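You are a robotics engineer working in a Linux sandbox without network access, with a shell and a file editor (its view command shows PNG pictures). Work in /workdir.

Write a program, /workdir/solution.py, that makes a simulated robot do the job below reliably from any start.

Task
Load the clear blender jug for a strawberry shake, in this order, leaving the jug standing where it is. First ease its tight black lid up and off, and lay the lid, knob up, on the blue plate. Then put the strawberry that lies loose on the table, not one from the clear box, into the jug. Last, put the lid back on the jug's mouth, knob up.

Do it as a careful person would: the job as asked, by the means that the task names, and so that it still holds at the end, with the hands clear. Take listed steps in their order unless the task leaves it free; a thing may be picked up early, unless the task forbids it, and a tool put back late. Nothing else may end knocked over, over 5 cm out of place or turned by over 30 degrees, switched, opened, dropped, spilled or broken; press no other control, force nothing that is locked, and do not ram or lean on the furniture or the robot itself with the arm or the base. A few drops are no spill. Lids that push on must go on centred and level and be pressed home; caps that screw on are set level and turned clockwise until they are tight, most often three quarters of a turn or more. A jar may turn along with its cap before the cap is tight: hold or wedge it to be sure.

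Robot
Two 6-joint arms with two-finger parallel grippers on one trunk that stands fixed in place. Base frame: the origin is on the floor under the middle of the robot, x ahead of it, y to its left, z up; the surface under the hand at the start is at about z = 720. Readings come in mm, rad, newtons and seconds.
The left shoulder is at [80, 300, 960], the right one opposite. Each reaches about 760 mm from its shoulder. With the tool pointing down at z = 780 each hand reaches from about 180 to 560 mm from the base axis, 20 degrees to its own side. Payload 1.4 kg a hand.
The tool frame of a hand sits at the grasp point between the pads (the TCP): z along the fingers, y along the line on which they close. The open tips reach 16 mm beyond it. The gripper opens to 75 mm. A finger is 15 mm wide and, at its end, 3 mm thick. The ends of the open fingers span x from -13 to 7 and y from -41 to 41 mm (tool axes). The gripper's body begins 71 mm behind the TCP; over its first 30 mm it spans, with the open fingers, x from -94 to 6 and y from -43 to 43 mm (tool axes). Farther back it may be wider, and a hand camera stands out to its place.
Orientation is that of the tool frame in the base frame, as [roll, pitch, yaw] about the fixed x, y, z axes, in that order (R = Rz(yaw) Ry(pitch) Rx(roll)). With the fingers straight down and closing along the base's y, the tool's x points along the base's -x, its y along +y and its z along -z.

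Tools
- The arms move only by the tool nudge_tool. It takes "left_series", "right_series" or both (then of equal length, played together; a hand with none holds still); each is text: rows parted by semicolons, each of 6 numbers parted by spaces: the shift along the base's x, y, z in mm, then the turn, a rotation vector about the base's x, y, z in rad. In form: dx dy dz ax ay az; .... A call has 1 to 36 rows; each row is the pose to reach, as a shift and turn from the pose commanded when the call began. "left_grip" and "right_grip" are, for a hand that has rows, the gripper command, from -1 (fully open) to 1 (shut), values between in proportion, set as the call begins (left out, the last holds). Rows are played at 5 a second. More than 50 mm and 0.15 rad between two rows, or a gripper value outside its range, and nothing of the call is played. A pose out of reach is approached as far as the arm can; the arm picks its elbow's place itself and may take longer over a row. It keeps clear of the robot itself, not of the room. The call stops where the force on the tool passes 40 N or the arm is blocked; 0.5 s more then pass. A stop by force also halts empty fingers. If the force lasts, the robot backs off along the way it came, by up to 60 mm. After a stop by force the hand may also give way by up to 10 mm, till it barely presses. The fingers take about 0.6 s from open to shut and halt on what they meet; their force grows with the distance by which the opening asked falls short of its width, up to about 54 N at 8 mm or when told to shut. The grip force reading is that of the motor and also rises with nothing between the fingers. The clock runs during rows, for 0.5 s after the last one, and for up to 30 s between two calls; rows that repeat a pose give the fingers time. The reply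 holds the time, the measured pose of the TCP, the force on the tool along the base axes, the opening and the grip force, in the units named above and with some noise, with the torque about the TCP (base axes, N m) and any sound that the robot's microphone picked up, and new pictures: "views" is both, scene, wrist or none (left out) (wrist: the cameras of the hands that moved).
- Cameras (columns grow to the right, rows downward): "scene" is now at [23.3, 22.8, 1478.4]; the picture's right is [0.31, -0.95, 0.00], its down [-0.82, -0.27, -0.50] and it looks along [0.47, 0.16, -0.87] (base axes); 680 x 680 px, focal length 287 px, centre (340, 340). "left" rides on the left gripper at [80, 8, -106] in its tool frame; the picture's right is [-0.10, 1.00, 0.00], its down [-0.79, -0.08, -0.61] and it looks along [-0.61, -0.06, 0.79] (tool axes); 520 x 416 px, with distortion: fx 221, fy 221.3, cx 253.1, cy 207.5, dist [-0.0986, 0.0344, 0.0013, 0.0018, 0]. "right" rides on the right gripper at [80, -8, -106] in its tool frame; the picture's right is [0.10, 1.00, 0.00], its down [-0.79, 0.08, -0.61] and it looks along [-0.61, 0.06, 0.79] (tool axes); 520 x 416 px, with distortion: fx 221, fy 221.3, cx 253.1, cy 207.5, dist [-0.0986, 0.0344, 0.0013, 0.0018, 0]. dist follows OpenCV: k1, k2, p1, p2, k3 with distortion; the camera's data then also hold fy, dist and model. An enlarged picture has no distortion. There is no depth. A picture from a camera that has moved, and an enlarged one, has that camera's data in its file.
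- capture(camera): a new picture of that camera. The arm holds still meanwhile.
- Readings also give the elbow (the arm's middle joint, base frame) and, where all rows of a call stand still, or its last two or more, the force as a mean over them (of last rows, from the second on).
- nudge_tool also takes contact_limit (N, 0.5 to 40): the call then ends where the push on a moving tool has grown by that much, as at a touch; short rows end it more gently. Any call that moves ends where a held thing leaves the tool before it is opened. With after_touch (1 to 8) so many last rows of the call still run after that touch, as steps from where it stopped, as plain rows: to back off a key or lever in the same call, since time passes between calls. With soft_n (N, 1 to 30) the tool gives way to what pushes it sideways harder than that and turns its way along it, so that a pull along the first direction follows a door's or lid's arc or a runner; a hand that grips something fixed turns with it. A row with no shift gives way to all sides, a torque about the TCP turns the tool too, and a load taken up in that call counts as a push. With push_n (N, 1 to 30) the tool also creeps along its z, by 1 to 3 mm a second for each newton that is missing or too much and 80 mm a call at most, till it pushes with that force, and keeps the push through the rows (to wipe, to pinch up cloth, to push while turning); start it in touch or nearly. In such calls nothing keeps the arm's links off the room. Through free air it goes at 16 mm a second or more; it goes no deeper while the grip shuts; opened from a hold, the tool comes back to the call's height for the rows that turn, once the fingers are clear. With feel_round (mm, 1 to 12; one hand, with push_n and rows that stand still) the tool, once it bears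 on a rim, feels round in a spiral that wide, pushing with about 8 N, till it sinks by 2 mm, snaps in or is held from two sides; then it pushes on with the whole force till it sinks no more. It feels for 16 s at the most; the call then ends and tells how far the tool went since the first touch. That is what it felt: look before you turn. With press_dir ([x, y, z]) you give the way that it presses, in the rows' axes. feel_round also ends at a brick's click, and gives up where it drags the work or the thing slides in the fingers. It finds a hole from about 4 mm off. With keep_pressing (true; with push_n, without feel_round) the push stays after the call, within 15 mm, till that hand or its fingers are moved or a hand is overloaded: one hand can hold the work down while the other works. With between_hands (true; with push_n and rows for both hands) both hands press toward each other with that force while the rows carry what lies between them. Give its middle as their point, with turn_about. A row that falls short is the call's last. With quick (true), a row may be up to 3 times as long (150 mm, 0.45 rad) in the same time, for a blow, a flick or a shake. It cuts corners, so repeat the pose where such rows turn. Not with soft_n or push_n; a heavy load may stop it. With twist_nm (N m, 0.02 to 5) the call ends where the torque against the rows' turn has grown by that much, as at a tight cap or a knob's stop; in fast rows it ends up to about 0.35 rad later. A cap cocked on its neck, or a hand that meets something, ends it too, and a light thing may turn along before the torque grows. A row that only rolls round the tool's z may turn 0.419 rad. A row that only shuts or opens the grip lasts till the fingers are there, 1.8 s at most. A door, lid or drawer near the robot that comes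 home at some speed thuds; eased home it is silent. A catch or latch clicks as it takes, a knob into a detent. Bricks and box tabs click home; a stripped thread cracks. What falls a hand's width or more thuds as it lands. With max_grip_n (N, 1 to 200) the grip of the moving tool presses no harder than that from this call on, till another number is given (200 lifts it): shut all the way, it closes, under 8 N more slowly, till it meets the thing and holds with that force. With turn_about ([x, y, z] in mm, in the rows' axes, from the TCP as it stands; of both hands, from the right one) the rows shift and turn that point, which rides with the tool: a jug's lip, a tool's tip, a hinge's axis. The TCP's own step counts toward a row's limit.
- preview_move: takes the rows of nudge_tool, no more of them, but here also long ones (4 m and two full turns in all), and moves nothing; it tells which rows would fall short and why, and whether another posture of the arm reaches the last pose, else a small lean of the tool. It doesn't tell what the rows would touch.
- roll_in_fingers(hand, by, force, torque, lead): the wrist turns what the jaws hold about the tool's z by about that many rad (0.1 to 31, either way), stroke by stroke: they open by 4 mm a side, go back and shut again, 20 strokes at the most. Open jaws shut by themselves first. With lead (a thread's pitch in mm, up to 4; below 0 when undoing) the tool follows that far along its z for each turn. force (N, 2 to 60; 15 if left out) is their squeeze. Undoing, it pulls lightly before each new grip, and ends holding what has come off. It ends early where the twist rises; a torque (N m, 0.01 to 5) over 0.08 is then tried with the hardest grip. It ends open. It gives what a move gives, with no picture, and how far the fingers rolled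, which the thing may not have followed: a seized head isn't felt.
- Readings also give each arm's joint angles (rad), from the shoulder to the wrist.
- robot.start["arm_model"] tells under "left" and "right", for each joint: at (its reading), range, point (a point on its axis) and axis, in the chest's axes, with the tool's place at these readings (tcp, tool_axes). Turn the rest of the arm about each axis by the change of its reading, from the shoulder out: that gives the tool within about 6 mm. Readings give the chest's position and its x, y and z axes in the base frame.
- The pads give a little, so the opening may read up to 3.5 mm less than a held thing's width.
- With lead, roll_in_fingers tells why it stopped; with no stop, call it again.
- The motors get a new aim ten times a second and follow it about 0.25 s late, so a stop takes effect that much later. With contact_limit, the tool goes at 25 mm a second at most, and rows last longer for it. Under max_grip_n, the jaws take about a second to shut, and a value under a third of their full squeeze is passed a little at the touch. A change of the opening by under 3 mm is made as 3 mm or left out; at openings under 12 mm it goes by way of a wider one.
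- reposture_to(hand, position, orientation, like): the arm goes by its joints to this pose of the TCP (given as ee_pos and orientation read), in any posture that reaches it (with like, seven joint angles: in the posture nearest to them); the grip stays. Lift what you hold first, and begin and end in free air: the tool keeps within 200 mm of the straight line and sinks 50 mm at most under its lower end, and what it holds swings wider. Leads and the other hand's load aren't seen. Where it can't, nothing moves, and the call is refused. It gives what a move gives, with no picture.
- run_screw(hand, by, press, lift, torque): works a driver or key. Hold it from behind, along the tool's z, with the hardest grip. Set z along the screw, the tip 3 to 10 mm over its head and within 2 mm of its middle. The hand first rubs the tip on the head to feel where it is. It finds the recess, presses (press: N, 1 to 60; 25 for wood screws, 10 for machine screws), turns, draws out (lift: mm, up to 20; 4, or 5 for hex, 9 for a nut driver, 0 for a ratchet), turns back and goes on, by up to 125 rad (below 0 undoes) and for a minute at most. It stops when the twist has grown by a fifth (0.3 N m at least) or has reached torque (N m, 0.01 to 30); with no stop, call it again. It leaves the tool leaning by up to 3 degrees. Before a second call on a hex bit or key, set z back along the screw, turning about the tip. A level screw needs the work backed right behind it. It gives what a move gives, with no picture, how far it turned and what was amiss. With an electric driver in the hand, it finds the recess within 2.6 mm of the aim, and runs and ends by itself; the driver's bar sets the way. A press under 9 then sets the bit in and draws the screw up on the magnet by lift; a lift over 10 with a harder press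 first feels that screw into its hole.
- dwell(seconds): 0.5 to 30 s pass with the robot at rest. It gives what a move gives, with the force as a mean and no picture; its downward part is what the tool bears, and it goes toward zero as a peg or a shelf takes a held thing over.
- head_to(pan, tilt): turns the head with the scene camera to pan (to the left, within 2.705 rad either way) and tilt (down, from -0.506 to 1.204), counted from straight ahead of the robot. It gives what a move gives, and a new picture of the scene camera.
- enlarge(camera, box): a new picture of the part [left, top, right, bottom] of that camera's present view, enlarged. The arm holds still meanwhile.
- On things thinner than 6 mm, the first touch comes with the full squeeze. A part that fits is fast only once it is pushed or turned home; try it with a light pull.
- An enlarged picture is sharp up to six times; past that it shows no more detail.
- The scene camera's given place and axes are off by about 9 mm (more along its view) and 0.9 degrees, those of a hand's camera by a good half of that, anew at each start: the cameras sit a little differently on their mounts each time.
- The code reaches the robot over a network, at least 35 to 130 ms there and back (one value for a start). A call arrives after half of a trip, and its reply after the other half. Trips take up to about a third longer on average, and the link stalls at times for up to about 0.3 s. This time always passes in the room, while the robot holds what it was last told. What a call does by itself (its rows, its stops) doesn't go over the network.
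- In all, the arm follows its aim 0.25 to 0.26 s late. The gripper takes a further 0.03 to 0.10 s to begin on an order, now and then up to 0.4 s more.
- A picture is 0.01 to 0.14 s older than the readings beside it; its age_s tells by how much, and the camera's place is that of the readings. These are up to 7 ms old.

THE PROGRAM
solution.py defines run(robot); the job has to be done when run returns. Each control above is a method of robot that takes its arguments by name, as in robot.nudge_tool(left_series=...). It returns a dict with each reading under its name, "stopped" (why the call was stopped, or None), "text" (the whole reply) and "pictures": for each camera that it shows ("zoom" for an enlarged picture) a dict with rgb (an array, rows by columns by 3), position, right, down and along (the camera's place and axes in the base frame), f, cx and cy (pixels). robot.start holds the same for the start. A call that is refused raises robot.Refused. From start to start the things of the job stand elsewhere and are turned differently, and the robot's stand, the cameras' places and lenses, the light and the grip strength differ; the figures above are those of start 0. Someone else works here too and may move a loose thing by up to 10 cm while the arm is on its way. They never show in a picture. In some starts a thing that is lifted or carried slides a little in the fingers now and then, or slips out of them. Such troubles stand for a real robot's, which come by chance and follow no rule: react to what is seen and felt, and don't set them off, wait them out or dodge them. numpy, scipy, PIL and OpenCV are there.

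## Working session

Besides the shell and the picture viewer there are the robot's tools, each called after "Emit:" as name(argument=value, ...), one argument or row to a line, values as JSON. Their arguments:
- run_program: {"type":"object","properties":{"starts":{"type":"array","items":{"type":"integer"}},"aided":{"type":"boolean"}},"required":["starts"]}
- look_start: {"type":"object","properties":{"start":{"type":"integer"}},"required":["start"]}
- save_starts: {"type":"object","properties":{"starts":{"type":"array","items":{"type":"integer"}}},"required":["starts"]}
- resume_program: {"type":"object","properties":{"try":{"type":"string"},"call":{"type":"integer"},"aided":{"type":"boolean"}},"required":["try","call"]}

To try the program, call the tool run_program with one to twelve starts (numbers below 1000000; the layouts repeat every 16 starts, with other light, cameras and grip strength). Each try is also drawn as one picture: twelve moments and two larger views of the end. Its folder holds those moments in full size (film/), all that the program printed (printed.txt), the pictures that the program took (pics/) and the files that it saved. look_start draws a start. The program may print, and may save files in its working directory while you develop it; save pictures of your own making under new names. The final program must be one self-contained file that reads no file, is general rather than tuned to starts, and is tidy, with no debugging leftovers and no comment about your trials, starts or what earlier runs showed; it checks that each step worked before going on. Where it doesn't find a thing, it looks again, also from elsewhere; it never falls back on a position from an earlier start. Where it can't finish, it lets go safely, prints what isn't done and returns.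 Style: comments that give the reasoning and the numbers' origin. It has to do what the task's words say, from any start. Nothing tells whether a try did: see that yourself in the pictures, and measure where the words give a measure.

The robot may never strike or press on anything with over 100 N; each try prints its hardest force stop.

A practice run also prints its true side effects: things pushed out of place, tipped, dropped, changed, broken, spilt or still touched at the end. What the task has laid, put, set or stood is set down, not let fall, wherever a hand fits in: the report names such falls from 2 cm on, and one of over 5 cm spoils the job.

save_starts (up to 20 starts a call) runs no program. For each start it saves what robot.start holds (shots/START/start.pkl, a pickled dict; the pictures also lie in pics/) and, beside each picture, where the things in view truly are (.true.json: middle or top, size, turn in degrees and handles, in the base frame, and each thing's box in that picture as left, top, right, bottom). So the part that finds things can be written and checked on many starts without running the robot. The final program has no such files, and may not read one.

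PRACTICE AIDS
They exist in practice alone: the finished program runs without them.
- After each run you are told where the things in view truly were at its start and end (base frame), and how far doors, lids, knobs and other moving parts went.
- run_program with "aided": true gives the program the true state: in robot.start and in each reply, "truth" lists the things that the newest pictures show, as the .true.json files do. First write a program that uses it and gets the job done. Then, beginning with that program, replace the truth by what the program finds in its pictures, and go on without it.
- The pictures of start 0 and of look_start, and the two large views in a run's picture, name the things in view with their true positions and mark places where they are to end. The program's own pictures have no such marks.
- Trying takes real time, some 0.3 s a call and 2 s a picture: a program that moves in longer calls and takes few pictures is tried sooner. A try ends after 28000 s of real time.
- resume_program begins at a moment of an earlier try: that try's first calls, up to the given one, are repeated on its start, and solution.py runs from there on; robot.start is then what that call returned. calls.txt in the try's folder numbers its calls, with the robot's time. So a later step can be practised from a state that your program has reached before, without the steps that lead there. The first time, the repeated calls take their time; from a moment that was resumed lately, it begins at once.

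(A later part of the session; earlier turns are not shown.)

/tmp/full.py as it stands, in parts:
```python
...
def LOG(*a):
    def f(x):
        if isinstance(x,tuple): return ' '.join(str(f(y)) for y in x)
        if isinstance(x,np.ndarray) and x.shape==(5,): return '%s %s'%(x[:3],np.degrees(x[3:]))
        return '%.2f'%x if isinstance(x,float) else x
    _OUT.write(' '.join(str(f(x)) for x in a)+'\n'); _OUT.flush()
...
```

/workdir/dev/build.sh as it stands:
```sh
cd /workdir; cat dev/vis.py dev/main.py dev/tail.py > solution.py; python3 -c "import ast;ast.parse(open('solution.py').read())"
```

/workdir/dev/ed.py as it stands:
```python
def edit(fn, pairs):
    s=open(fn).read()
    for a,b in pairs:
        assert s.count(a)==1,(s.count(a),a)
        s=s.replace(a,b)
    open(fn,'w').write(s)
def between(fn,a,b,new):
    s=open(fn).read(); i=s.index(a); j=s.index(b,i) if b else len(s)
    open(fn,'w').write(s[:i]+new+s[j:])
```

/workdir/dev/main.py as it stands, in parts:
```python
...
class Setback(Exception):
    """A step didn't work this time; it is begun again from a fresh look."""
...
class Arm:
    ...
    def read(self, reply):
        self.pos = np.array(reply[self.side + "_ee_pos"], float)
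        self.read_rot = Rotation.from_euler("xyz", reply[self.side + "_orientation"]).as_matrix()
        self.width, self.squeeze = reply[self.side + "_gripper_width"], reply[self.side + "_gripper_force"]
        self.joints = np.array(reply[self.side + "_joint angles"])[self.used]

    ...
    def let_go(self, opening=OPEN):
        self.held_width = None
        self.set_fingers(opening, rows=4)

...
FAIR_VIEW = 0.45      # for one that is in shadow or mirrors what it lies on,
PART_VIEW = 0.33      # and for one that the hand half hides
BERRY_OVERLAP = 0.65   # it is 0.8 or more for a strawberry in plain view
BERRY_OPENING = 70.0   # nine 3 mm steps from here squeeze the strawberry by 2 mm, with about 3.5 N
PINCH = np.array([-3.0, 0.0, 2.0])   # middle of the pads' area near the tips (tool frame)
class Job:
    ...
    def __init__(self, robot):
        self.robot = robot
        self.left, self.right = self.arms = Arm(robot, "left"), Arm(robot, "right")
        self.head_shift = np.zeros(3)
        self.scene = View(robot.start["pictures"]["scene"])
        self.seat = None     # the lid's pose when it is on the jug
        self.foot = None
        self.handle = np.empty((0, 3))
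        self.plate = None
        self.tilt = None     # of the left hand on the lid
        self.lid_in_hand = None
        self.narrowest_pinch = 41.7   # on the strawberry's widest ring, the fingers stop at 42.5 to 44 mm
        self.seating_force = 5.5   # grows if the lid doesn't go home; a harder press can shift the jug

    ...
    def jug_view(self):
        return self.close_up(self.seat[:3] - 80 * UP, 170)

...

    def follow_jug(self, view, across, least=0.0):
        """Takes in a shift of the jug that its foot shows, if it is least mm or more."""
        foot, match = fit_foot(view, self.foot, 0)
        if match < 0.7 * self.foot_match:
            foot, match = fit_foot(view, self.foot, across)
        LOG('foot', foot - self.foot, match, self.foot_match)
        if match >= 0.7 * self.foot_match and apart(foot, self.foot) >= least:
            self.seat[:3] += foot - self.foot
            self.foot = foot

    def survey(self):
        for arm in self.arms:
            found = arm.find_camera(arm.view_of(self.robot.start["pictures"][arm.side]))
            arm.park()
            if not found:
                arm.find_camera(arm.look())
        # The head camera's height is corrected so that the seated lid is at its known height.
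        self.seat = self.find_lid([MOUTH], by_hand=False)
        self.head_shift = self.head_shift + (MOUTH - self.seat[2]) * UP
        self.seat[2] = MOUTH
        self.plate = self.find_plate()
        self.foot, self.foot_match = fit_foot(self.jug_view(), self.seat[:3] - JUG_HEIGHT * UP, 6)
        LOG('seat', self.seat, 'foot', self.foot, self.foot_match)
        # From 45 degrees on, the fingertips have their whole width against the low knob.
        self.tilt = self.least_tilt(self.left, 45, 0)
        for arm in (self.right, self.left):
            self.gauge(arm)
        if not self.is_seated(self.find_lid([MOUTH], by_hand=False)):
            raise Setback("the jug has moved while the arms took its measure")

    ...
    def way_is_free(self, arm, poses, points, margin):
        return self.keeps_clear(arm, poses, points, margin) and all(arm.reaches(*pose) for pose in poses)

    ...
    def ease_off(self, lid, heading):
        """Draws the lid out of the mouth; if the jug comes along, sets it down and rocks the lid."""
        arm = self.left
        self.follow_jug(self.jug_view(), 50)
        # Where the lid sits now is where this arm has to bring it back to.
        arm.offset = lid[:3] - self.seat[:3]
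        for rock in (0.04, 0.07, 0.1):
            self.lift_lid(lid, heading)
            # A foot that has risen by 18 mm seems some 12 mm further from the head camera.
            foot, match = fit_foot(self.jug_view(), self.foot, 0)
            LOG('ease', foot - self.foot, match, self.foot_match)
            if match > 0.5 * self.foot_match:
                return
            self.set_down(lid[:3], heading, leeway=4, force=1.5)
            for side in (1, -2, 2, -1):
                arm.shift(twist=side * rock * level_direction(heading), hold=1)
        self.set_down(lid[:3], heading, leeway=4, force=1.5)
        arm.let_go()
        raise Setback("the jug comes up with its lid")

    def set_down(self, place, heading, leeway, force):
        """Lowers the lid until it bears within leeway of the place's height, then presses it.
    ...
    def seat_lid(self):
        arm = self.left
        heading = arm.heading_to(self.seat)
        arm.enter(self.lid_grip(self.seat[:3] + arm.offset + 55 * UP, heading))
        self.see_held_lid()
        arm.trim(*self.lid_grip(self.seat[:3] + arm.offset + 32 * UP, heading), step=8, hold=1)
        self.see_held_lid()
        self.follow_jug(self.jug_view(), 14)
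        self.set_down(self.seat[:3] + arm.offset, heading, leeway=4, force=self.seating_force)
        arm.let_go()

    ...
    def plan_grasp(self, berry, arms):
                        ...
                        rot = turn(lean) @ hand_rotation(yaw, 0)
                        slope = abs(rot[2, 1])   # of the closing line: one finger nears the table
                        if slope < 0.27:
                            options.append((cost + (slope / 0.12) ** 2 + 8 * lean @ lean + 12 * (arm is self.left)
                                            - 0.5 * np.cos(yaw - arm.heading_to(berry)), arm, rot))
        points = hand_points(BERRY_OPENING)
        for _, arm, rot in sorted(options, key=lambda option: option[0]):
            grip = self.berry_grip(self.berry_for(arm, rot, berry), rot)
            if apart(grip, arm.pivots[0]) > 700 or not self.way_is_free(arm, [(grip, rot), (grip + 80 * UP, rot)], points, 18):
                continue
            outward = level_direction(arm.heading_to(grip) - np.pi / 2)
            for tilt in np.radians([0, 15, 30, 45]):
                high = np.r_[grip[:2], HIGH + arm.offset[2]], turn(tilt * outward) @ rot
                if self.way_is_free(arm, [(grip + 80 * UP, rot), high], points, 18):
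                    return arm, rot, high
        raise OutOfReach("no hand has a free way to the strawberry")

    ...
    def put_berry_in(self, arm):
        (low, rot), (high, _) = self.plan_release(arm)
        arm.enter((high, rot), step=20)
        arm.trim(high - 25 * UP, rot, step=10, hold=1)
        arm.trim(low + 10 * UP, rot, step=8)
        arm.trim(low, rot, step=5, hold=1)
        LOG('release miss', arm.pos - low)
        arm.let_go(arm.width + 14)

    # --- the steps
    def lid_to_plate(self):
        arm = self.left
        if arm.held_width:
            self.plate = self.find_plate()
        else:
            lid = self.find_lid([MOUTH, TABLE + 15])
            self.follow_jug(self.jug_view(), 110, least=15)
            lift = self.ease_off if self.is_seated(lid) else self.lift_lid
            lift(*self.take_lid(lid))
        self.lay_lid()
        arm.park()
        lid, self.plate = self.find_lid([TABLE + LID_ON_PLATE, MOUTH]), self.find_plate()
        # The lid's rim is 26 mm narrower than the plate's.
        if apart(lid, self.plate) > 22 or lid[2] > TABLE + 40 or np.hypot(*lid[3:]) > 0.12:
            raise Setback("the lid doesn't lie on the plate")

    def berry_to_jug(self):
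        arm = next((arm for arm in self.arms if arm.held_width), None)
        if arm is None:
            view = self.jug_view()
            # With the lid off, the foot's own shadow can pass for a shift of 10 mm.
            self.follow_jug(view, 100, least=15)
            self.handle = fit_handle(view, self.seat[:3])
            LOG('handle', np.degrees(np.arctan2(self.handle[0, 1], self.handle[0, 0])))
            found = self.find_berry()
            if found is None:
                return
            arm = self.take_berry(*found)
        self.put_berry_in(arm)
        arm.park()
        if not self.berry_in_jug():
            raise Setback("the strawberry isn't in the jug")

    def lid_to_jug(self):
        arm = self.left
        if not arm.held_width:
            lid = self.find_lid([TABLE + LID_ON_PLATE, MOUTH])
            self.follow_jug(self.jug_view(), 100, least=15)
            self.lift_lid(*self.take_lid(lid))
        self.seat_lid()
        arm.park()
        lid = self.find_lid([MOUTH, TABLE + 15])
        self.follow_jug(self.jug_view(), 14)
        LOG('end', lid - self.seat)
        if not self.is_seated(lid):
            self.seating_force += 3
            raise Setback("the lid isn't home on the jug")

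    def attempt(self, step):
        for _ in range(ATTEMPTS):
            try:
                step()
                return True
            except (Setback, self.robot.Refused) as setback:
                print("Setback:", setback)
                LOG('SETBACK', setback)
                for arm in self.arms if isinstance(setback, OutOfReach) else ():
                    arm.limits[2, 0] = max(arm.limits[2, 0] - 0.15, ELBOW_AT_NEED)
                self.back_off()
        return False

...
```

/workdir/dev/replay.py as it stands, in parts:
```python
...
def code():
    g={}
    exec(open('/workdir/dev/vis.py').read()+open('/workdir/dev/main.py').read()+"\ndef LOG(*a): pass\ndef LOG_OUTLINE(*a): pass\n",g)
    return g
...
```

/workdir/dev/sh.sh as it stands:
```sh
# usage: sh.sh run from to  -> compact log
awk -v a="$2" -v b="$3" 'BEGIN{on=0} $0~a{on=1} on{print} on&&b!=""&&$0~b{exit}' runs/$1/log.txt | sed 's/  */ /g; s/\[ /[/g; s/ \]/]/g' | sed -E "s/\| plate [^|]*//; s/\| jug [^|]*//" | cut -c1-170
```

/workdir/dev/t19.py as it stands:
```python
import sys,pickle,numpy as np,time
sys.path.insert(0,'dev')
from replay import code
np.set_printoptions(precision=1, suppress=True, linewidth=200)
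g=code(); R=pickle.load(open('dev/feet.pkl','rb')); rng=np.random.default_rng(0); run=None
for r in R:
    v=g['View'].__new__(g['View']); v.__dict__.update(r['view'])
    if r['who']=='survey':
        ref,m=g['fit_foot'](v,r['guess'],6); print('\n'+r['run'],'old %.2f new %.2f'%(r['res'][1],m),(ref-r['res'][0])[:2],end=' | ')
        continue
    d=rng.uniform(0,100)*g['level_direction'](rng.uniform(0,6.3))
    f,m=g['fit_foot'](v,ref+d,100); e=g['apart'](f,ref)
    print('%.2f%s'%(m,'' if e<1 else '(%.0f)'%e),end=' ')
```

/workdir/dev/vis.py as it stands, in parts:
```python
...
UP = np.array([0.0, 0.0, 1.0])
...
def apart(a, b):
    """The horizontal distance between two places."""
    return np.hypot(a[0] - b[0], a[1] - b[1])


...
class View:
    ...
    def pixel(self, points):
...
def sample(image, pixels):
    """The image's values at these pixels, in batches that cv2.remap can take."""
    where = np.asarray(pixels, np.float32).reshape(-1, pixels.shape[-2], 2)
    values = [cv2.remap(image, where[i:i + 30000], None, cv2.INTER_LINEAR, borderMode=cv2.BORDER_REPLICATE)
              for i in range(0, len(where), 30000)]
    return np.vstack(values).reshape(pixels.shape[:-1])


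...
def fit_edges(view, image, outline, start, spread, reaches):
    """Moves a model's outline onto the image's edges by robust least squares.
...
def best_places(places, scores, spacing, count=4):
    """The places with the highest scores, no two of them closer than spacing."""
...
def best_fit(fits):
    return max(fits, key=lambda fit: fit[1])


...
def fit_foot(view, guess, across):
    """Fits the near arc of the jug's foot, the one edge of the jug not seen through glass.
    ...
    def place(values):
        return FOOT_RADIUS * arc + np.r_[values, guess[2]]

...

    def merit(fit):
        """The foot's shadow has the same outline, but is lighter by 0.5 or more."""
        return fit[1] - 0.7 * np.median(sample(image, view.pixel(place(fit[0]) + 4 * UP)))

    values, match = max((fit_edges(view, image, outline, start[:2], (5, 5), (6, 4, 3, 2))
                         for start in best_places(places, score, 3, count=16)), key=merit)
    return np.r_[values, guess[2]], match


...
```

```bash
cd /workdir && python3 - <<'EOF'
import sys; sys.path.insert(0,'dev')
from ed import edit, between
edit('dev/vis.py',[
('''    def merit(fit):
        """The foot's shadow has the same outline, but is lighter by 0.5 or more."""
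        return fit[1] - 0.7 * np.median(sample(image, view.pixel(place(fit[0]) + 4 * UP)))

    values, match = max((fit_edges(view, image, outline, start[:2], (5, 5), (6, 4, 3, 2))
                         for start in best_places(places, score, 3, count=16)), key=merit)
''','''    def merit(fit):
        return fit[1] - 0.7 * np.median(sample(image, view.pixel(place(fit[0]) + 4 * UP)))

    fits = [fit_edges(view, image, outline, start[:2], (5, 5), (6, 4, 3, 2))
            for start in best_places(places, score, 3, count=16)]
    # The foot's shadow has the same outline up to 20 mm away, but is lighter inside by 0.5 or more.
    values, match = max((fit for fit in fits if apart(fit[0], best_fit(fits)[0]) < 20), key=merit)
''')])
s=open('dev/main.py').read()
a=s.index('    def follow_jug('); b=s.index('    def survey(')
s=s[:a]+'''    def follow_jug(self):
        """Takes in a shift of the jug that its foot shows: a nudge, or else the 10 cm by which
        someone may have moved it. Returns the head camera's view of the jug."""
        view = self.jug_view()
        for across in (14, 110):
            foot, match = fit_foot(view, self.foot, across)
            LOG('foot', foot - self.foot, match, across)
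            if match > FOOT_VIEW:
                self.seat[:3] += foot - self.foot
                self.foot = foot
                break
        return view

'''+s[b:]
open('dev/main.py','w').write(s)
edit('dev/main.py',[
('''PART_VIEW = 0.33      # and for one that the hand half hides
''','''PART_VIEW = 0.33      # and for one that the hand half hides
FOOT_VIEW = 0.4       # the jug's foot has 0.45 to 0.95, other dark curves up to 0.35
'''),
('self.foot, self.foot_match = fit_foot(','self.foot, _ = fit_foot('),
("LOG('seat', self.seat, 'foot', self.foot, self.foot_match)","LOG('seat', self.seat, 'foot', self.foot)"),
('        self.follow_jug(self.jug_view(), 50)\n','        self.follow_jug()\n'),
('''            foot, match = fit_foot(self.jug_view(), self.foot, 0)
            LOG('ease', foot - self.foot, match, self.foot_match)
            if match > 0.5 * self.foot_match:
''','''            foot, match = fit_foot(self.jug_view(), self.foot, 2)
            LOG('ease', foot - self.foot, match)
            if match > PART_VIEW and apart(foot, self.foot) < 6:
'''),
('''        self.follow_jug(self.jug_view(), 14)
        self.set_down(''','''        self.follow_jug()
        self.set_down('''),
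('            self.follow_jug(self.jug_view(), 110, least=15)\n','            self.follow_jug()\n'),
('''        if arm is None:
            view = self.jug_view()
            # With the lid off, the foot's own shadow can pass for a shift of 10 mm.
            self.follow_jug(view, 100, least=15)
''','''        view = self.follow_jug()
        if arm is None:
'''),
('            self.follow_jug(self.jug_view(), 100, least=15)\n','            self.follow_jug()\n'),
('''        self.follow_jug(self.jug_view(), 14)
        LOG('end\'''','''        self.follow_jug()
        LOG('end\''''),
('''        arm.let_go(arm.width + 14)
''','''        # Friction leaves the hand up to 8 mm off; much more, and it is standing on the rim.
        if np.linalg.norm(arm.pos - low) > 16:
            raise Setback("the %s fingers don't get into the jug" % arm.side)
        arm.let_go(arm.width + 14)
'''),
])
EOF
grep -n "follow_jug\|foot_match" dev/main.py; grep -h "^release miss" runs/04[79]_*/log.txt runs/05*/log.txt | sed 's/release miss//; s/[][]//g' | awk '{printf "%.0f ", sqrt($1*$1+$2*$2+$3*$3)}'; python3 dev/t19.py
```

```text
380:    def follow_jug(self):
539:        self.follow_jug()
618:        self.follow_jug()
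776:            self.follow_jug()
788:        view = self.follow_jug()
805:            self.follow_jug()
810:        self.follow_jug()
1 3 4 1 1 1 1 1 2 2 1 6 2 1 0 1 1 5 1 5 3 1 1 4 2 1 1 3 2 6 1 0 0 2 5 2 2 8 1 5 2 1 1 3 2 3 4 1 0 24 2 5 5 
053_start48 old 0.56 new 0.58 [-0. -0.] | 0.56 0.54 0.58 0.58 0.58 0.56 0.56 
053_start53 old 0.84 new 0.84 [0. 0.] | 0.88 0.84 0.86 0.88 0.86 0.90 0.82 0.80 
053_start54 old 0.82 new 0.82 [-0. -0.] | 0.80 0.82 0.80 0.80 0.76 0.80 0.80 
053_start56 old 0.76 new 0.76 [0. 0.] | 0.72 0.72 0.74 0.72 0.74 0.74 0.74 
053_start57 old 0.68 new 0.70 [-0.  0.] | 0.68 0.64 0.68 0.70 0.66 0.64 0.68 
053_start58 old 0.66 new 0.66 [0. 0.] | 0.68 0.64 0.66 0.64 0.64 0.68 0.72 
053_start59 old 0.40 new 0.62 [0.7 1.8] | 0.62 0.60 0.58 0.62 0.54 0.56 0.62 
053_start60 old 0.72 new 0.72 [ 0. -0.] | 0.72 0.72 0.72 0.74 0.68 0.74 0.74 0.74 
053_start61 old 0.78 new 0.78 [ 0. -0.] | 0.84 0.78 0.80 0.84 0.82 0.80 0.80 
053_start62 old 0.76 new 0.76 [-0. -0.] | 0.80 0.76 0.72 0.78 0.66 0.78 0.68 
053_start63 old 0.92 new 0.92 [0. 0.] | 0.96 0.92 0.88 0.92 0.92 0.90 0.94 0.94 0.94 
053_start65 old 0.94 new 0.94 [ 0. -0.] | 0.94 0.90 0.92 0.92 0.94 0.90 0.94 
047_start41 old 0.58 new 0.60 [-0. -0.] | 0.60 0.62 0.62 0.66 0.62 0.62 0.66 
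047_start42 old 0.70 new 0.70 [0. 0.] | 0.66 0.68 0.72 0.72 0.72 0.70 0.66 
047_start43 old 0.68 new 0.70 [-0.  -0.2] | 0.70 0.68 0.70 0.66 0.72 0.68 0.70 
047_start44 old 0.72 new 0.74 [0. 0.] | 0.72 0.72 0.76 0.68 0.66 0.70 0.64 0.70 0.72 0.70 
047_start45 old 0.96 new 0.96 [ 0. -0.] | 0.98 0.96 0.96 0.98 0.96 0.96 0.96 
047_start46 old 0.64 new 0.64 [-0. -0.] | 0.66 0.64 0.64 0.64 0.62 0.62 0.62 0.64 0.60 0.62 
047_start47 old 0.96 new 0.96 [-0. -0.] | 0.96 0.96 0.96 0.98 0.94 1.00 0.90 0.98 
047_start49 old 0.76 new 0.76 [-0. -0.] | 0.74 0.74 0.74 0.86 0.78 0.76 0.78 
047_start50 old 0.78 new 0.78 [0. 0.] | 0.74 0.78 0.74 0.72 0.72 0.76 0.74 
047_start51 old 0.62 new 0.62 [0. 0.] | 0.56 0.66 0.62 0.60 0.62 0.64 0.60 
047_start52 old 0.54 new 0.56 [-0. -0.] | 0.54 0.52 0.54 0.56 0.54 0.54 0.52 
047_start55 old 0.86 new 0.86 [-0.  0.] | 0.84 0.84 0.86 0.84 0.82 0.84 0.84 
056_start59 old 0.62 new 0.66 [0. 0.] | 0.62 0.62 0.44(21) 0.52(21) 0.46(21) 0.46(21) 0.46(21) 0.48(21) 0.52(21) 0.46(21) 0.44(21) 
```

```bash
cd /workdir && sed -i 's/foot, match = fit_foot(self.jug_view(), self.foot, 2)$/foot, match = fit_foot(self.jug_view(), self.foot, 20)/' dev/main.py && grep -n "fit_foot" dev/main.py && sh dev/build.sh && cat dev/movetest.py >> solution.py
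```

```text
385:            foot, match = fit_foot(view, self.foot, across)
404:        self.foot, _ = fit_foot(self.jug_view(), self.seat[:3] - JUG_HEIGHT * UP, 6)
545:            foot, match = fit_foot(self.jug_view(), self.foot, 20)
```

Emit:
run_program(
  starts=[59,58,60,62,65,50,51,55],
  aided=true,
)

```text
start 59: the program ran to its end; ended at 170 s after 153 calls; force stops 0; side effects: none; picture: runs/057_start59/film.png
truly, at the start (base frame, mm): blender lid middle [522.0, -53.0, 932.0], turned -167.0 degrees; side plate middle [482.0, 311.0, 730.0], turned -180.0 degrees; strawberry middle [559.0, -233.0, 742.0], turned -154.0 degrees; blender jug middle [498.0, -59.0, 823.0], turned -167.0 degrees; dough ball middle [805.0, 232.0, 753.0]; pastry board middle [800.0, 230.0, 728.0], turned -88.0 degrees
truly, at the end (base frame, mm): blender lid middle [520.0, -52.0, 932.0], turned -172.0 degrees; side plate middle [482.0, 311.0, 730.0], turned -180.0 degrees; strawberry middle [545.0, -41.0, 771.0], turned -144.0 degrees; blender jug middle [498.0, -59.0, 823.0], turned -167.0 degrees
stale plate [-88. -26.   0.]
stale jug [-17. -72.   0.]
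stale berry [-86. -20.   0.]
Setback: the strawberry has moved
stale lid [38. 41.  0.]
Done: the strawberry is in the jug and the lid is back on.

start 58: the program ran to its end; ended at 174 s after 155 calls; force stops 0; side effects: none; picture: runs/057_start58/film.png
truly, at the start (base frame, mm): blender lid middle [517.0, -90.0, 932.0], turned 172.0 degrees; side plate middle [476.0, 287.0, 730.0], turned -155.0 degrees; strawberry middle [474.0, -351.0, 742.0], turned 37.0 degrees; blender jug middle [492.0, -86.0, 823.0], turned 172.0 degrees; dough ball middle [755.0, 182.0, 753.0]; pastry board middle [750.0, 180.0, 728.0], turned -88.0 degrees
truly, at the end (base frame, mm): blender lid middle [514.0, -88.0, 932.0], turned 174.0 degrees; side plate middle [476.0, 287.0, 730.0], turned -155.0 degrees; strawberry middle [538.0, -80.0, 766.0], turned 21.0 degrees; blender jug middle [492.0, -86.0, 823.0], turned 172.0 degrees
stale plate [45. 62.  0.]
stale jug [-22.   1.   0.]
stale berry [13. -8.  0.]
stale lid [ 51. -71.   0.]
Setback: the lid isn't under the left hand
Done: the strawberry is in the jug and the lid is back on.

start 60: the program ran to its end; ended at 255 s after 228 calls; force stops 0; side effects: none; picture: runs/057_start60/film.png
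truly, at the start (base frame, mm): blender lid middle [453.0, -8.0, 932.0], turned -10.0 degrees; side plate middle [518.0, 296.0, 730.0], turned 93.0 degrees; strawberry middle [547.0, -236.0, 742.0], turned 92.0 degrees; blender jug middle [478.0, -13.0, 823.0], turned -10.0 degrees; dough ball middle [755.0, 232.0, 753.0]; pastry board middle [750.0, 230.0, 728.0], turned -88.0 degrees
truly, at the end (base frame, mm): blender lid middle [452.0, -8.0, 932.0], turned -13.0 degrees; side plate middle [518.0, 296.0, 730.0], turned 93.0 degrees; strawberry middle [427.0, 0.0, 762.0], turned 73.0 degrees; blender jug middle [478.0, -13.0, 823.0], turned -10.0 degrees
stale plate [-23.  48.   0.]
stale jug [-11.  29.   0.]
stale berry [ 53. -37.   0.]
Setback: the right hand doesn't get to its place
stale lid [-61. -52.   0.]
Setback: the left fingers found no proper hold
Setback: it slipped out of the left hand
Setback: it slipped out of the left hand
Done: the strawberry is in the jug and the lid is back on.

start 62: the program ran to its end; ended at 173 s after 157 calls; force stops 0; side effects: none; picture: runs/057_start62/film.png
truly, at the start (base frame, mm): blender lid middle [482.0, -12.0, 932.0], turned -93.0 degrees; side plate middle [481.0, 291.0, 730.0], turned 121.0 degrees; strawberry middle [503.0, -352.0, 742.0], turned -127.0 degrees; blender jug middle [481.0, -37.0, 823.0], turned -93.0 degrees; dough ball middle [755.0, 182.0, 753.0]; pastry board middle [750.0, 180.0, 728.0], turned -88.0 degrees
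truly, at the end (base frame, mm): blender lid middle [482.0, -15.0, 932.0], turned -90.0 degrees; side plate middle [481.0, 291.0, 730.0], turned 121.0 degrees; strawberry middle [498.0, 12.0, 772.0], turned -155.0 degrees; blender jug middle [481.0, -37.0, 823.0], turned -93.0 degrees
stale plate [32. 77.  0.]
stale jug [-12.  63.   0.]
stale berry [21. 35.  0.]
stale lid [ 91. -32.   0.]
Setback: the lid isn't under the left hand
Done: the strawberry is in the jug and the lid is back on.

start 65: the program ran to its end; ended at 219 s after 191 calls; force stops 0; side effects: none; picture: runs/057_start65/film.png
truly, at the start (base frame, mm): blender lid middle [518.0, 47.0, 932.0], turned 112.0 degrees; side plate middle [487.0, 416.0, 730.0], turned 113.0 degrees; strawberry middle [615.0, -133.0, 742.0], turned 8.0 degrees; blender jug middle [509.0, 70.0, 823.0], turned 112.0 degrees; dough ball middle [805.0, 282.0, 753.0]; pastry board middle [800.0, 280.0, 728.0], turned -88.0 degrees
truly, at the end (base frame, mm): blender lid middle [520.0, 48.0, 932.0], turned 110.0 degrees; side plate middle [487.0, 416.0, 730.0], turned 112.0 degrees; strawberry middle [512.0, 20.0, 762.0], turned -9.0 degrees; blender jug middle [509.0, 70.0, 823.0], turned 112.0 degrees
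stale plate [-62. -68.   0.]
stale jug [-72.  -6.   0.]
stale berry [86. 38.  0.]
Setback: no hand has a free way to the strawberry
Setback: it slid in the right hand
stale lid [-38.  18.   0.]
Setback: it slipped out of the left hand
Done: the strawberry is in the jug and the lid is back on.

start 50: the program ran to its end; ended at 191 s after 161 calls; force stops 0; side effects: none; picture: runs/057_start50/film.png
truly, at the start (base frame, mm): blender lid middle [630.0, 50.0, 932.0], turned -90.0 degrees; side plate middle [529.0, 426.0, 730.0], turned 124.0 degrees; strawberry middle [520.0, -188.0, 742.0], turned 99.0 degrees; blender jug middle [630.0, 25.0, 823.0], turned -90.0 degrees; dough ball middle [805.0, 282.0, 753.0]; pastry board middle [800.0, 280.0, 728.0], turned -88.0 degrees
truly, at the end (base frame, mm): blender lid middle [627.0, 49.0, 932.0], turned -96.0 degrees; side plate middle [529.0, 426.0, 730.0], turned 124.0 degrees; strawberry middle [647.0, 65.0, 773.0], turned 38.0 degrees; blender jug middle [630.0, 25.0, 823.0], turned -90.0 degrees
stale plate [-36.  46.   0.]
stale jug [-64.  50.   0.]
stale berry [-33. -93.   0.]
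Setback: the strawberry has moved
stale lid [-1. 60.  0.]
Done: the strawberry is in the jug and the lid is back on.

start 51: the program ran to its end; ended at 187 s after 157 calls; force stops 0; side effects: none; picture: runs/057_start51/film.png
truly, at the start (base frame, mm): blender lid middle [489.0, -50.0, 932.0], turned -171.0 degrees; side plate middle [401.0, 171.0, 730.0], turned -92.0 degrees; strawberry middle [544.0, -235.0, 742.0], turned 26.0 degrees; blender jug middle [464.0, -54.0, 823.0], turned -171.0 degrees; dough ball middle [755.0, 182.0, 753.0]; pastry board middle [750.0, 180.0, 728.0], turned -88.0 degrees
truly, at the end (base frame, mm): blender lid middle [487.0, -50.0, 932.0], turned -178.0 degrees; side plate middle [401.0, 171.0, 730.0], turned -92.0 degrees; strawberry middle [475.0, -74.0, 763.0], turned -26.0 degrees; blender jug middle [464.0, -54.0, 823.0], turned -171.0 degrees
stale plate [-54.  44.   0.]
stale jug [58.  4.  0.]
stale berry [-15. -41.   0.]
stale lid [ 84. -25.   0.]
Setback: the lid isn't under the left hand
Done: the strawberry is in the jug and the lid is back on.

start 55: the program ran to its end; ended at 225 s after 215 calls; force stops 0; side effects: none; picture: runs/057_start55/film.png
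truly, at the start (base frame, mm): blender lid middle [476.0, 27.0, 932.0], turned -2.0 degrees; side plate middle [463.0, 307.0, 730.0], turned -32.0 degrees; strawberry middle [380.0, -167.0, 742.0], turned -34.0 degrees; blender jug middle [501.0, 26.0, 823.0], turned -2.0 degrees; dough ball middle [755.0, 232.0, 753.0]; pastry board middle [750.0, 230.0, 728.0], turned -88.0 degrees
truly, at the end (base frame, mm): blender lid middle [478.0, 28.0, 932.0], turned 1.0 degrees; side plate middle [463.0, 307.0, 730.0], turned -32.0 degrees; strawberry middle [475.0, 29.0, 768.0], turned 42.0 degrees; blender jug middle [501.0, 26.0, 823.0], turned -2.0 degrees
stale plate [-33.  18.   0.]
stale jug [-27. -12.   0.]
stale berry [25.  7.  0.]
stale lid [-71. -16.   0.]
Setback: the lid has moved under the hand
Setback: it slipped out of the left hand
Setback: it slipped out of the left hand
Done: the strawberry is in the jug and the lid is back on.
```

```bash
cd /workdir; sh dev/sh.sh 057_start60 "^STALE berry" "^SETBACK" | cut -c1-170; echo; sh dev/sh.sh 057_start60 "^STALE lid" "^SETBACK" | cut -c1-150; echo; sh dev/sh.sh 057_start55 "^STALE lid" "^SETBACK" | cut -c1-150; for d in runs/056_* runs/057_* runs/053_*; do echo $d $(grep "^hover" $d/log.txt | awk '{print $NF}' | tr '\n' ' '); done
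```

```text
STALE berry [53. -37.5 0.]
plan right [0.1 0.2 -1.] -15.29 [0.4 0.2 -0.9]
right t 76.80 pos [594.8 -257.9 997.3] by [332.7 142. -20.] f [-5.3 -0.5 -0.5] w 70.00 0.00 
right t 79.00 pos [596.2 -254.7 829.6] by [-0.3 2.1 -169.8] f [-7.3 -0.2 -0.3] w 70.00 0.10 
 #73 capture right | lid [513, 293, 746] t0 y28 | strawberry [547, -236, 742] t0 y92 
see berry [547.5 -219.5 745.] [90. 0.] 0.94 planned [594. -253.2 744.9] [90. 0.] behind 0.01
plan right [0. 0. -1.] 0.00 [0.5 0.1 -0.9]
right t 80.10 pos [594.5 -254.1 823.4] by [-1.7 -1.1 -2.1] f [-8.2 -1.4 -0.6] w 70.00 0.00 
right t 82.50 pos [594.6 -255.4 979.7] by [0. -1.7 168.6] f [-6.6 1.2 -3.6] w 70.00 0.00 
right t 83.20 pos [593.5 -255.2 992.5] by [-0.1 -0.4 12.3] f [5.5 -0.6 0.2] w 70.00 0.00 
 #77 right hand out of reach, approached as far as the arm can: row 3 (row 3: joint 6 at its end (1 is at the shoulder); short by 2.0 mm and 0.052 rad)
right t 84.40 pos [588.4 -255.2 995.2] by [-46. 29.7 -0.5] f [5.7 -1.4 2.1] w 70.00 0.10 
 #78 right hand out of reach, approached as far as the arm can: row 1 (row 1: joint 6 at its end (1 is at the shoulder); short by 2.0 mm and 0.105 rad)
right t 85.20 pos [588.7 -255.4 995.6] by [-40.9 29.7 -3.2] f [6.1 -0.9 0.4] w 70.00 0.10 
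 #79 right hand out of reach, approached as far as the arm can: row 1 (row 1: joint 6 at its end (1 is at the shoulder); short by 2.0 mm and 0.105 rad)
right t 86.00 pos [588.7 -255.4 995.6] by [-41.2 29.9 -3.6] f [6.4 -0.8 2.] w 70.00 0.10 
SETBACK the right hand doesn't get to its place

STALE lid [-61.4 -52. 0.]
left t 137.40 pos [419.3 250.9 1012.7] by [164.8 -149.4 -1.8] f [-1.8 0.9 -0.1] w 74.60 0.10 
left t 139.60 pos [431.2 248.8 830.4] by [5.2 -0.7 -187.6] f [-1. 0.2 2.8] w 74.60 0.00 
 #122 capture left | lid [513, 293, 746] t0 y28 | strawberry [427, 0, 762] t87 y73 
hover [482.5 275.4 756.2] [-2.1 5.2] 0.51
left t 142.20 pos [479.1 278.8 811.5] by [50.5 29.5 -16.6] f [-6.1 -0.9 1.] w 74.60 0.00 
 #124 capture left | lid [513, 293, 746] t0 y28 | strawberry [427, 0, 762] t87 y73 
near [490.5 282.1 754.8] [-2.1 5.2] 0.45 miss [-10.3 -6.2 22.]
left t 143.70 pos [486.4 283.8 798.1] by [9.4 5.8 -13.] f [-3.3 -0.4 1.4] w 74.60 0.10 
 #126 capture left | lid [513, 293, 746] t0 y28 | strawberry [427, 0, 762] t87 y73 
near [493.8 284.5 751.3] [-2.1 5.2] 0.57 miss [-5.9 -3.3 12.4]
left t 145.10 pos [491.8 287.1 785.3] by [4.5 2.8 -13.1] f [2. 0.1 0.5] w 74.60 0.00 
 #128 capture left | lid [513, 293, 746] t0 y28 | strawberry [427, 0, 762] t87 y73 
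near [485.9 280.3 754.5] [-2.1 5.2] 0.37 miss [9. 4.9 -1.9]
left t 146.40 pos [483. 284.6 781.6] by [-8.8 -4.8 2.9] f [2.2 0.5 -1.3] w 74.60 0.00 
 #130 capture left | lid [513, 293, 746] t0 y28 | strawberry [427, 0, 762] t87 y73 
near [490.1 281.8 749.6] [-2.1 5.1] 0.38 miss [-4.2 0.8 -2.1]
left t 147.60 pos [485.1 283.1 782.8] by [4.2 -0.8 1.7] f [1.2 1.4 -0.9] w 74.60 0.20 
 #132 capture left | lid [513, 293, 746] t0 y28 | strawberry [427, 0, 762] t87 y73 
near [490.4 281.3 749.9] [-2.1 5.1] 0.37 miss [-2.3 -0.3 -1.]
left t 149.60 pos [485.3 282.4 782.7] by [0. 0. 0.] f [0.9 0.9 -0.9] w 0.00 42.80 
left t 151.30 pos [485.4 282.5 782.8] by [0. 0. 0.] f [1. 1. -1.9] w 74.90 0.20 
SETBACK the left fingers found no proper hold

STALE lid [-70.7 -16. 0.]
left t 116.30 pos [359.9 285.9 1015.9] by [98.1 -119.9 -9.3] f [1.2 1.3 1.3] w 75.10 0.10 
left t 118.50 pos [363.2 284. 832.7] by [1.4 -0.6 -184.6] f [0.4 0.8 1.8] w 75.10 0.00 
 #110 capture left | lid [461, 306, 746] t0 y33 | strawberry [475, 29, 768] t24 y42 
hover [396.3 290.3 757.3] [-0.9 -2.1] 0.47
left t 120.20 pos [383.4 290.1 810.6] by [25.2 5.8 -18.3] f [-3.2 -0.4 1.3] w 75.10 0.10 
 #112 capture left | lid [461, 306, 746] t0 y33 | strawberry [475, 29, 768] t24 y42 
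near [402.3 295.2 751.6] [-0.9 -2.1] 0.35 miss [-11.1 -4.4 26.2]
left t 121.70 pos [398.8 294.1 795.6] by [11.5 4.3 -15.9] f [-1.6 -1.1 3.2] w 75.10 0.10 
 #114 capture left | lid [461, 306, 746] t0 y33 | strawberry [475, 29, 768] t24 y42 
near [403.4 295. 749.7] [-0.9 -2.2] 0.36 miss [3.2 -0.2 12.8]
left t 123.00 pos [397.1 293.7 785.4] by [-2.5 -0. -12.8] f [0.5 0.1 1.6] w 75.10 0.20 
 #116 capture left | lid [461, 306, 746] t0 y33 | strawberry [475, 29, 768] t24 y42 
near [405.5 296.6 746.9] [-0.8 -2.2] 0.32 miss [-1. -2. 5.5]
SETBACK the lid has moved under the hand
runs/056_start48 0.90 1.00 0.99 0.65
runs/056_start52 1.00 0.99 0.99 0.29 0.88
runs/056_start54 0.89 1.00 0.97 0.56
runs/056_start56 1.00 1.00 1.00 0.34 0.87
runs/056_start57 0.98 1.00 0.96 0.65
runs/056_start59 0.99 1.00 0.99 0.62
runs/056_start61 0.94 1.00 0.91 0.16 0.78
runs/056_start63 0.92 0.92 0.88 0.77
runs/057_start50 0.88 0.93 0.94 0.59
runs/057_start51 0.99 1.00 1.00 0.45 0.89
runs/057_start55 0.98 1.00 0.92 0.47 0.72 0.66 0.72
runs/057_start58 1.00 0.99 0.83 0.31 0.62
runs/057_start59 0.98 1.00 0.95 0.66
runs/057_start60 0.99 1.00 0.95 0.51 0.78 0.80 0.79
runs/057_start62 1.00 1.00 0.99 0.28 0.75
runs/057_start65 0.98 0.99 0.93 0.92 0.79
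runs/053_start48 0.92 1.00 0.99 0.71
runs/053_start53 0.98 0.96 0.89 0.69 0.74
runs/053_start54 0.86 0.99 0.97 0.55
runs/053_start56 1.00 1.00 1.00 0.85
runs/053_start57 1.00 1.00 0.92 0.74
runs/053_start58 1.00 0.99 0.84 0.62
runs/053_start59 0.97 1.00 1.00 0.79
runs/053_start60 1.00 1.00 0.93 0.78
runs/053_start61 0.95 1.00 0.93 0.86
runs/053_start62 0.99 0.99 0.98 0.74
runs/053_start63 0.96 0.95 0.86 0.78 0.91 0.89
runs/053_start65 0.96 1.00 0.99 0.77
```

```bash
cd /workdir && python3 - <<'EOF'
import sys; sys.path.insert(0,'dev')
from ed import edit
edit('dev/main.py',[
('''            except (Setback, self.robot.Refused) as setback:
                print("Setback:", setback)
                LOG('SETBACK', setback)''','''            except self.troubles as setback:
                print("Setback:", setback)
                LOG('SETBACK', setback)'''),
('''                except (Setback, self.robot.Refused) as setback:
                    print("Setback:", setback)

''','''                except self.troubles as setback:
                    print("Setback:", setback)

'''),
('''        self.robot = robot
        self.left, self.right''','''        self.robot = robot
        self.troubles = Setback, robot.Refused, ValueError, cv2.error   # the last two: a fit that degenerates
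        self.left, self.right'''),
('''        self.foot = None
        self.handle = np.empty((0, 3))
''','''        self.foot = None     # the middle of the jug's foot on the table
        self.handle = np.empty((0, 3))
'''),
('''        self.lid_in_hand = None
''','''        self.lid_in_hand = None   # its middle and axis in the tool frame
'''),
])
EOF
cat > dev/final.py <<'EOF'
import ast,re,collections
src=open('/workdir/dev/vis.py').read().rstrip('\n')+'\n\n\n'+open('/workdir/dev/main.py').read().lstrip('\n')
src=''.join(l for l in src.splitlines(True) if not re.match(r'\s*LOG(_OUTLINE)?\(',l))
assert 'LOG' not in src
tree=ast.parse(src); open('/workdir/solution.py','w').write(src)
loads=collections.Counter(n.id for n in ast.walk(tree) if isinstance(n,ast.Name) and isinstance(n.ctx,ast.Load))
attrs=collections.Counter(n.attr for n in ast.walk(tree) if isinstance(n,ast.Attribute) and isinstance(n.ctx,ast.Load))
for n in ast.walk(tree):
    if isinstance(n,(ast.FunctionDef,ast.ClassDef)) and not loads[n.name] and not attrs[n.name] and n.name!='__init__': print('unused def',n.name)
    if isinstance(n,ast.Attribute) and isinstance(n.ctx,ast.Store) and not attrs[n.attr]: print('unused attr',n.attr)
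    if isinstance(n,ast.FunctionDef):
        used={m.id for m in ast.walk(n) if isinstance(m,ast.Name) and isinstance(m.ctx,ast.Load)}
        made={m.id for m in ast.walk(n) if isinstance(m,ast.Name) and isinstance(m.ctx,ast.Store)}|{a.arg for a in n.args.args}
        if made-used-{'_','self'}: print('unused in',n.name,made-used-{'_','self'})
for n in tree.body:
    if isinstance(n,ast.Assign):
        for t in ast.walk(n):
            if isinstance(t,ast.Name) and isinstance(t.ctx,ast.Store) and not loads[t.id]: print('unused const',t.id)
for i,l in enumerate(src.splitlines(),1):
    if len(l)>118: print('long',i,len(l))
print(len(src.splitlines()),'lines')
EOF
python3 dev/final.py; grep -n -i "open(\|truth\|trial\|start [0-9]\|pickle\|debug" solution.py
```

```text
long 1067 127
1267 lines
```

```bash
cd /workdir && python3 - <<'EOF'
import sys; sys.path.insert(0,'dev')
from ed import edit
edit('dev/main.py',[
('''            if apart(grip, arm.pivots[0]) > 700 or not self.way_is_free(arm, [(grip, rot), (grip + 80 * UP, rot)], points, 18):
                continue
''','''            above = grip + 80 * UP, rot
            # The arm's 760 mm reach, less the shoulder's height over the table, is under 700 mm.
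            if apart(grip, arm.pivots[0]) > 700 or not self.way_is_free(arm, [(grip, rot), above], points, 18):
                continue
'''),
('if self.way_is_free(arm, [(grip + 80 * UP, rot), high], points, 18):','if self.way_is_free(arm, [above, high], points, 18):'),
("The arm's 760 mm reach, less the shoulder's height over the table, is under 700 mm.","Beyond 700 mm the arm, 760 mm long, can't get down to the table; that saves solving for it."),
])
EOF
python3 dev/final.py; sed -n 690,860p solution.py
```

```text
1269 lines
        def place(values):
            return self.pos + (points + values) @ self.rot.T

        def outline(values):
            return place, unit(view.pixel(place(values + along)) - view.pixel(place(values)))[:, ::-1] * [1, -1]

        values, match = fit_edges(view, view.lightness(), outline, np.zeros(3), (6, 6, 6), (18, 12, 8, 4, 3))
        if match > 0.7:
            self.camera_shift = self.camera_shift - values
        return match > 0.7


# ---------------------------------------------------------------------------------------
# The job

ATTEMPTS = 8          # for each step
CLEAR_VIEW = 0.6      # share of its outline that must match for a thing in plain view,
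FAIR_VIEW = 0.45      # for one that is in shadow or mirrors what it lies on,
PART_VIEW = 0.33      # and for one that the hand half hides
FOOT_VIEW = 0.4       # the jug's foot has 0.45 to 0.95, other dark curves up to 0.35
BERRY_OVERLAP = 0.65   # it is 0.8 or more for a strawberry in plain view
BERRY_OPENING = 70.0   # nine 3 mm steps from here squeeze the strawberry by 2 mm, with about 3.5 N
PINCH = np.array([-3.0, 0.0, 2.0])   # middle of the pads' area near the tips (tool frame)


class Job:
    """Places kept here are in the head camera's coordinates; an arm adds its offset."""

    def __init__(self, robot):
        self.robot = robot
        self.troubles = Setback, robot.Refused, ValueError, cv2.error   # the last two: a fit that degenerates
        self.left, self.right = self.arms = Arm(robot, "left"), Arm(robot, "right")
        self.head_shift = np.zeros(3)
        self.scene = View(robot.start["pictures"]["scene"])
        self.seat = None     # the lid's pose when it is on the jug
        self.foot = None     # the middle of the jug's foot on the table
        self.handle = np.empty((0, 3))
        self.plate = None
        self.tilt = None     # of the left hand on the lid
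        self.lid_in_hand = None   # its middle and axis in the tool frame
        self.narrowest_pinch = 41.7   # on the strawberry's widest ring, the fingers stop at 42.5 to 44 mm
        self.seating_force = 5.5   # grows if the lid doesn't go home; a harder press can shift the jug

    # --- finding things

    def close_up(self, point, radius):
        """The head camera's view of so many mm around a point, enlarged six times at most."""
        scene = self.scene
        half = max(scene.size[0] / 12, radius * scene.f[0] / ((point - scene.eye) @ scene.axes[2]))
        middle = np.clip(scene.pixel(point), half, scene.size - half)
        box = np.round(np.r_[middle - half, middle + half]).tolist()
        return View(self.robot.enlarge(camera="scene", box=box)["pictures"]["zoom"], self.head_shift)

    def jug_view(self):
        return self.close_up(self.seat[:3] - 80 * UP, 170)

    def overviews(self, by_hand=True):
        """Views of the table, each with a way to look closer, for as long as more are wanted:
        from the head, again with the free arms further aside, then from each free hand."""
        free = [arm for arm in self.arms if not arm.held_width]
        for wide in (False, True):
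            for arm in free if wide else ():
                arm.park(wide=True)
            self.scene = View(self.robot.capture(camera="scene")["pictures"]["scene"], self.head_shift)
            yield self.scene, self.close_up
        for arm in free if by_hand else ():
            arm.go(np.array([300, 240 * arm.sign, HIGH + 40]), hand_rotation(-0.3 * arm.sign, 0.4), hold=1)
            view = arm.look()
            arm.park()
            yield view, lambda point, radius, view=view: view

    def find_lid(self, heights, by_hand=True):
        """Seeks the lid at each of these heights; its size in a close view tells the true one."""
        for view, closer in self.overviews(by_hand):
            for height in heights:
                rough, _ = fit_lid(view, np.r_[WORK_MIDDLE + height * UP, 0, 0], grid(*WORK_HALF, 5), FLAT)
                close = closer(rough[:3], 150)
                # Down at the table it is first tried lying flat: its shadow would pull a free fit askew.
                lid, match = fit_lid(close, rough, HERE, FLAT)
                if height < MOUTH and match > FAIR_VIEW:
                    return lid
                lid, match = fit_lid(close, rough, np.arange(-40, 41, 4)[:, None] * unit(rough[:3] - view.eye))
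                if match > CLEAR_VIEW:
                    return lid
        raise Setback("the lid isn't to be seen")

    def find_plate(self):
        for view, closer in self.overviews():
            rough, _ = fit_plate(view, WORK_MIDDLE + TABLE * UP, grid(*WORK_HALF, 8))
            plate, match = fit_plate(closer(rough, 150), rough, grid(16, 16, 8))
            if match > PART_VIEW:
                return plate
        raise Setback("the plate isn't to be seen")

    def find_berry(self):
        """The loose strawberry's pose and the scores of all ways it could lie; None if it is in the jug."""
        for view, closer in self.overviews():
            if self.berry_in_jug():
                return None
            places = lone_berries(view, TABLE + BERRY_RADIUS)
            for place in sorted(places, key=lambda place: apart(place, self.right.pivots[0])):
                poses, overlaps, scores = fit_berry(closer(place, 60), place)
                best = np.argmax(scores)
                if overlaps[best] > BERRY_OVERLAP:
                    return poses[best], scores
        raise Setback("the loose strawberry isn't to be seen")

    def berry_in_jug(self):
        """Seen from the head, one on the table behind the jug seems 56 mm or more off its axis."""
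        spots = [(place, size) for place, size in red_spots(self.jug_view(), TABLE + BERRY_IN_JUG)
                 if apart(place, self.seat) < 70]
        places, sizes = [place for place, _ in spots], [size for _, size in spots]
        return sum(sizes) > 0.2 and apart(np.average(places, 0, sizes), self.seat) < 48

    def follow_jug(self):
        """Takes in a shift of the jug that its foot shows: a nudge, or else the 10 cm by which
        someone may have moved it. Returns the head camera's view of the jug."""
        view = self.jug_view()
        for across in (14, 110):
            foot, match = fit_foot(view, self.foot, across)
            if match > FOOT_VIEW:
                self.seat[:3] += foot - self.foot
                self.foot = foot
                break
        return view

    def survey(self):
        for arm in self.arms:
            found = arm.find_camera(arm.view_of(self.robot.start["pictures"][arm.side]))
            arm.park()
            if not found:
                arm.find_camera(arm.look())
        # The head camera's height is corrected so that the seated lid is at its known height.
        self.seat = self.find_lid([MOUTH], by_hand=False)
        self.head_shift = self.head_shift + (MOUTH - self.seat[2]) * UP
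        self.seat[2] = MOUTH
        self.plate = self.find_plate()
        self.foot, _ = fit_foot(self.jug_view(), self.seat[:3] - JUG_HEIGHT * UP, 6)
        # From 45 degrees on, the fingertips have their whole width against the low knob.
        self.tilt = self.least_tilt(self.left, 45, 0)
        for arm in (self.right, self.left):
            self.gauge(arm)
        if not self.is_seated(self.find_lid([MOUTH], by_hand=False)):
            raise Setback("the jug has moved while the arms took its measure")

    def least_tilt(self, arm, lowest, short):
        """The hand's smallest tilt, from lowest degrees on, with which it gets well above the
        jug and to so many mm short of its axis."""
        heading = arm.heading_to(self.seat)
        for tilt in np.radians(np.arange(lowest, 70, 3)):
            if arm.reaches(self.seat[:3] + 100 * UP - short * level_direction(heading), hand_rotation(heading, tilt)):
                return tilt
        raise OutOfReach("the jug is out of the %s arm's reach" % arm.side)

    def look_at_lid(self, arm, lid, heading, tilt, short):
        """Hovers 70 mm over the lid and a little short of it, where the hand camera shows all of it."""
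        rot = hand_rotation(heading, tilt)
        hover = lid[:3] + 70 * UP - short * level_direction(heading) - rot @ TIP
        arm.enter((np.r_[hover[:2], MOUTH + 90], rot), opening=OPEN, hold=1)
        if arm.pos[2] > hover[2] + 30:
            arm.go(hover, rot, hold=1)
        lid, match = fit_lid(arm.look(), lid, grid(40, 40, 4, range(-25, 26, 5)))
        if match < (CLEAR_VIEW if lid[2] > MOUTH - 50 else FAIR_VIEW):
            raise Setback("the lid isn't under the %s hand" % arm.side)
        return lid

    def gauge(self, arm):
        """The seated lid is level and at a known place, so it shows the errors of an arm's readings."""
        tilt = self.least_tilt(arm, 36, 60)
        lid = self.look_at_lid(arm, np.r_[self.seat[:3] + arm.offset, 0, 0], arm.heading_to(self.seat), tilt, 60)
        upright = lid_rotation(lid).T
```

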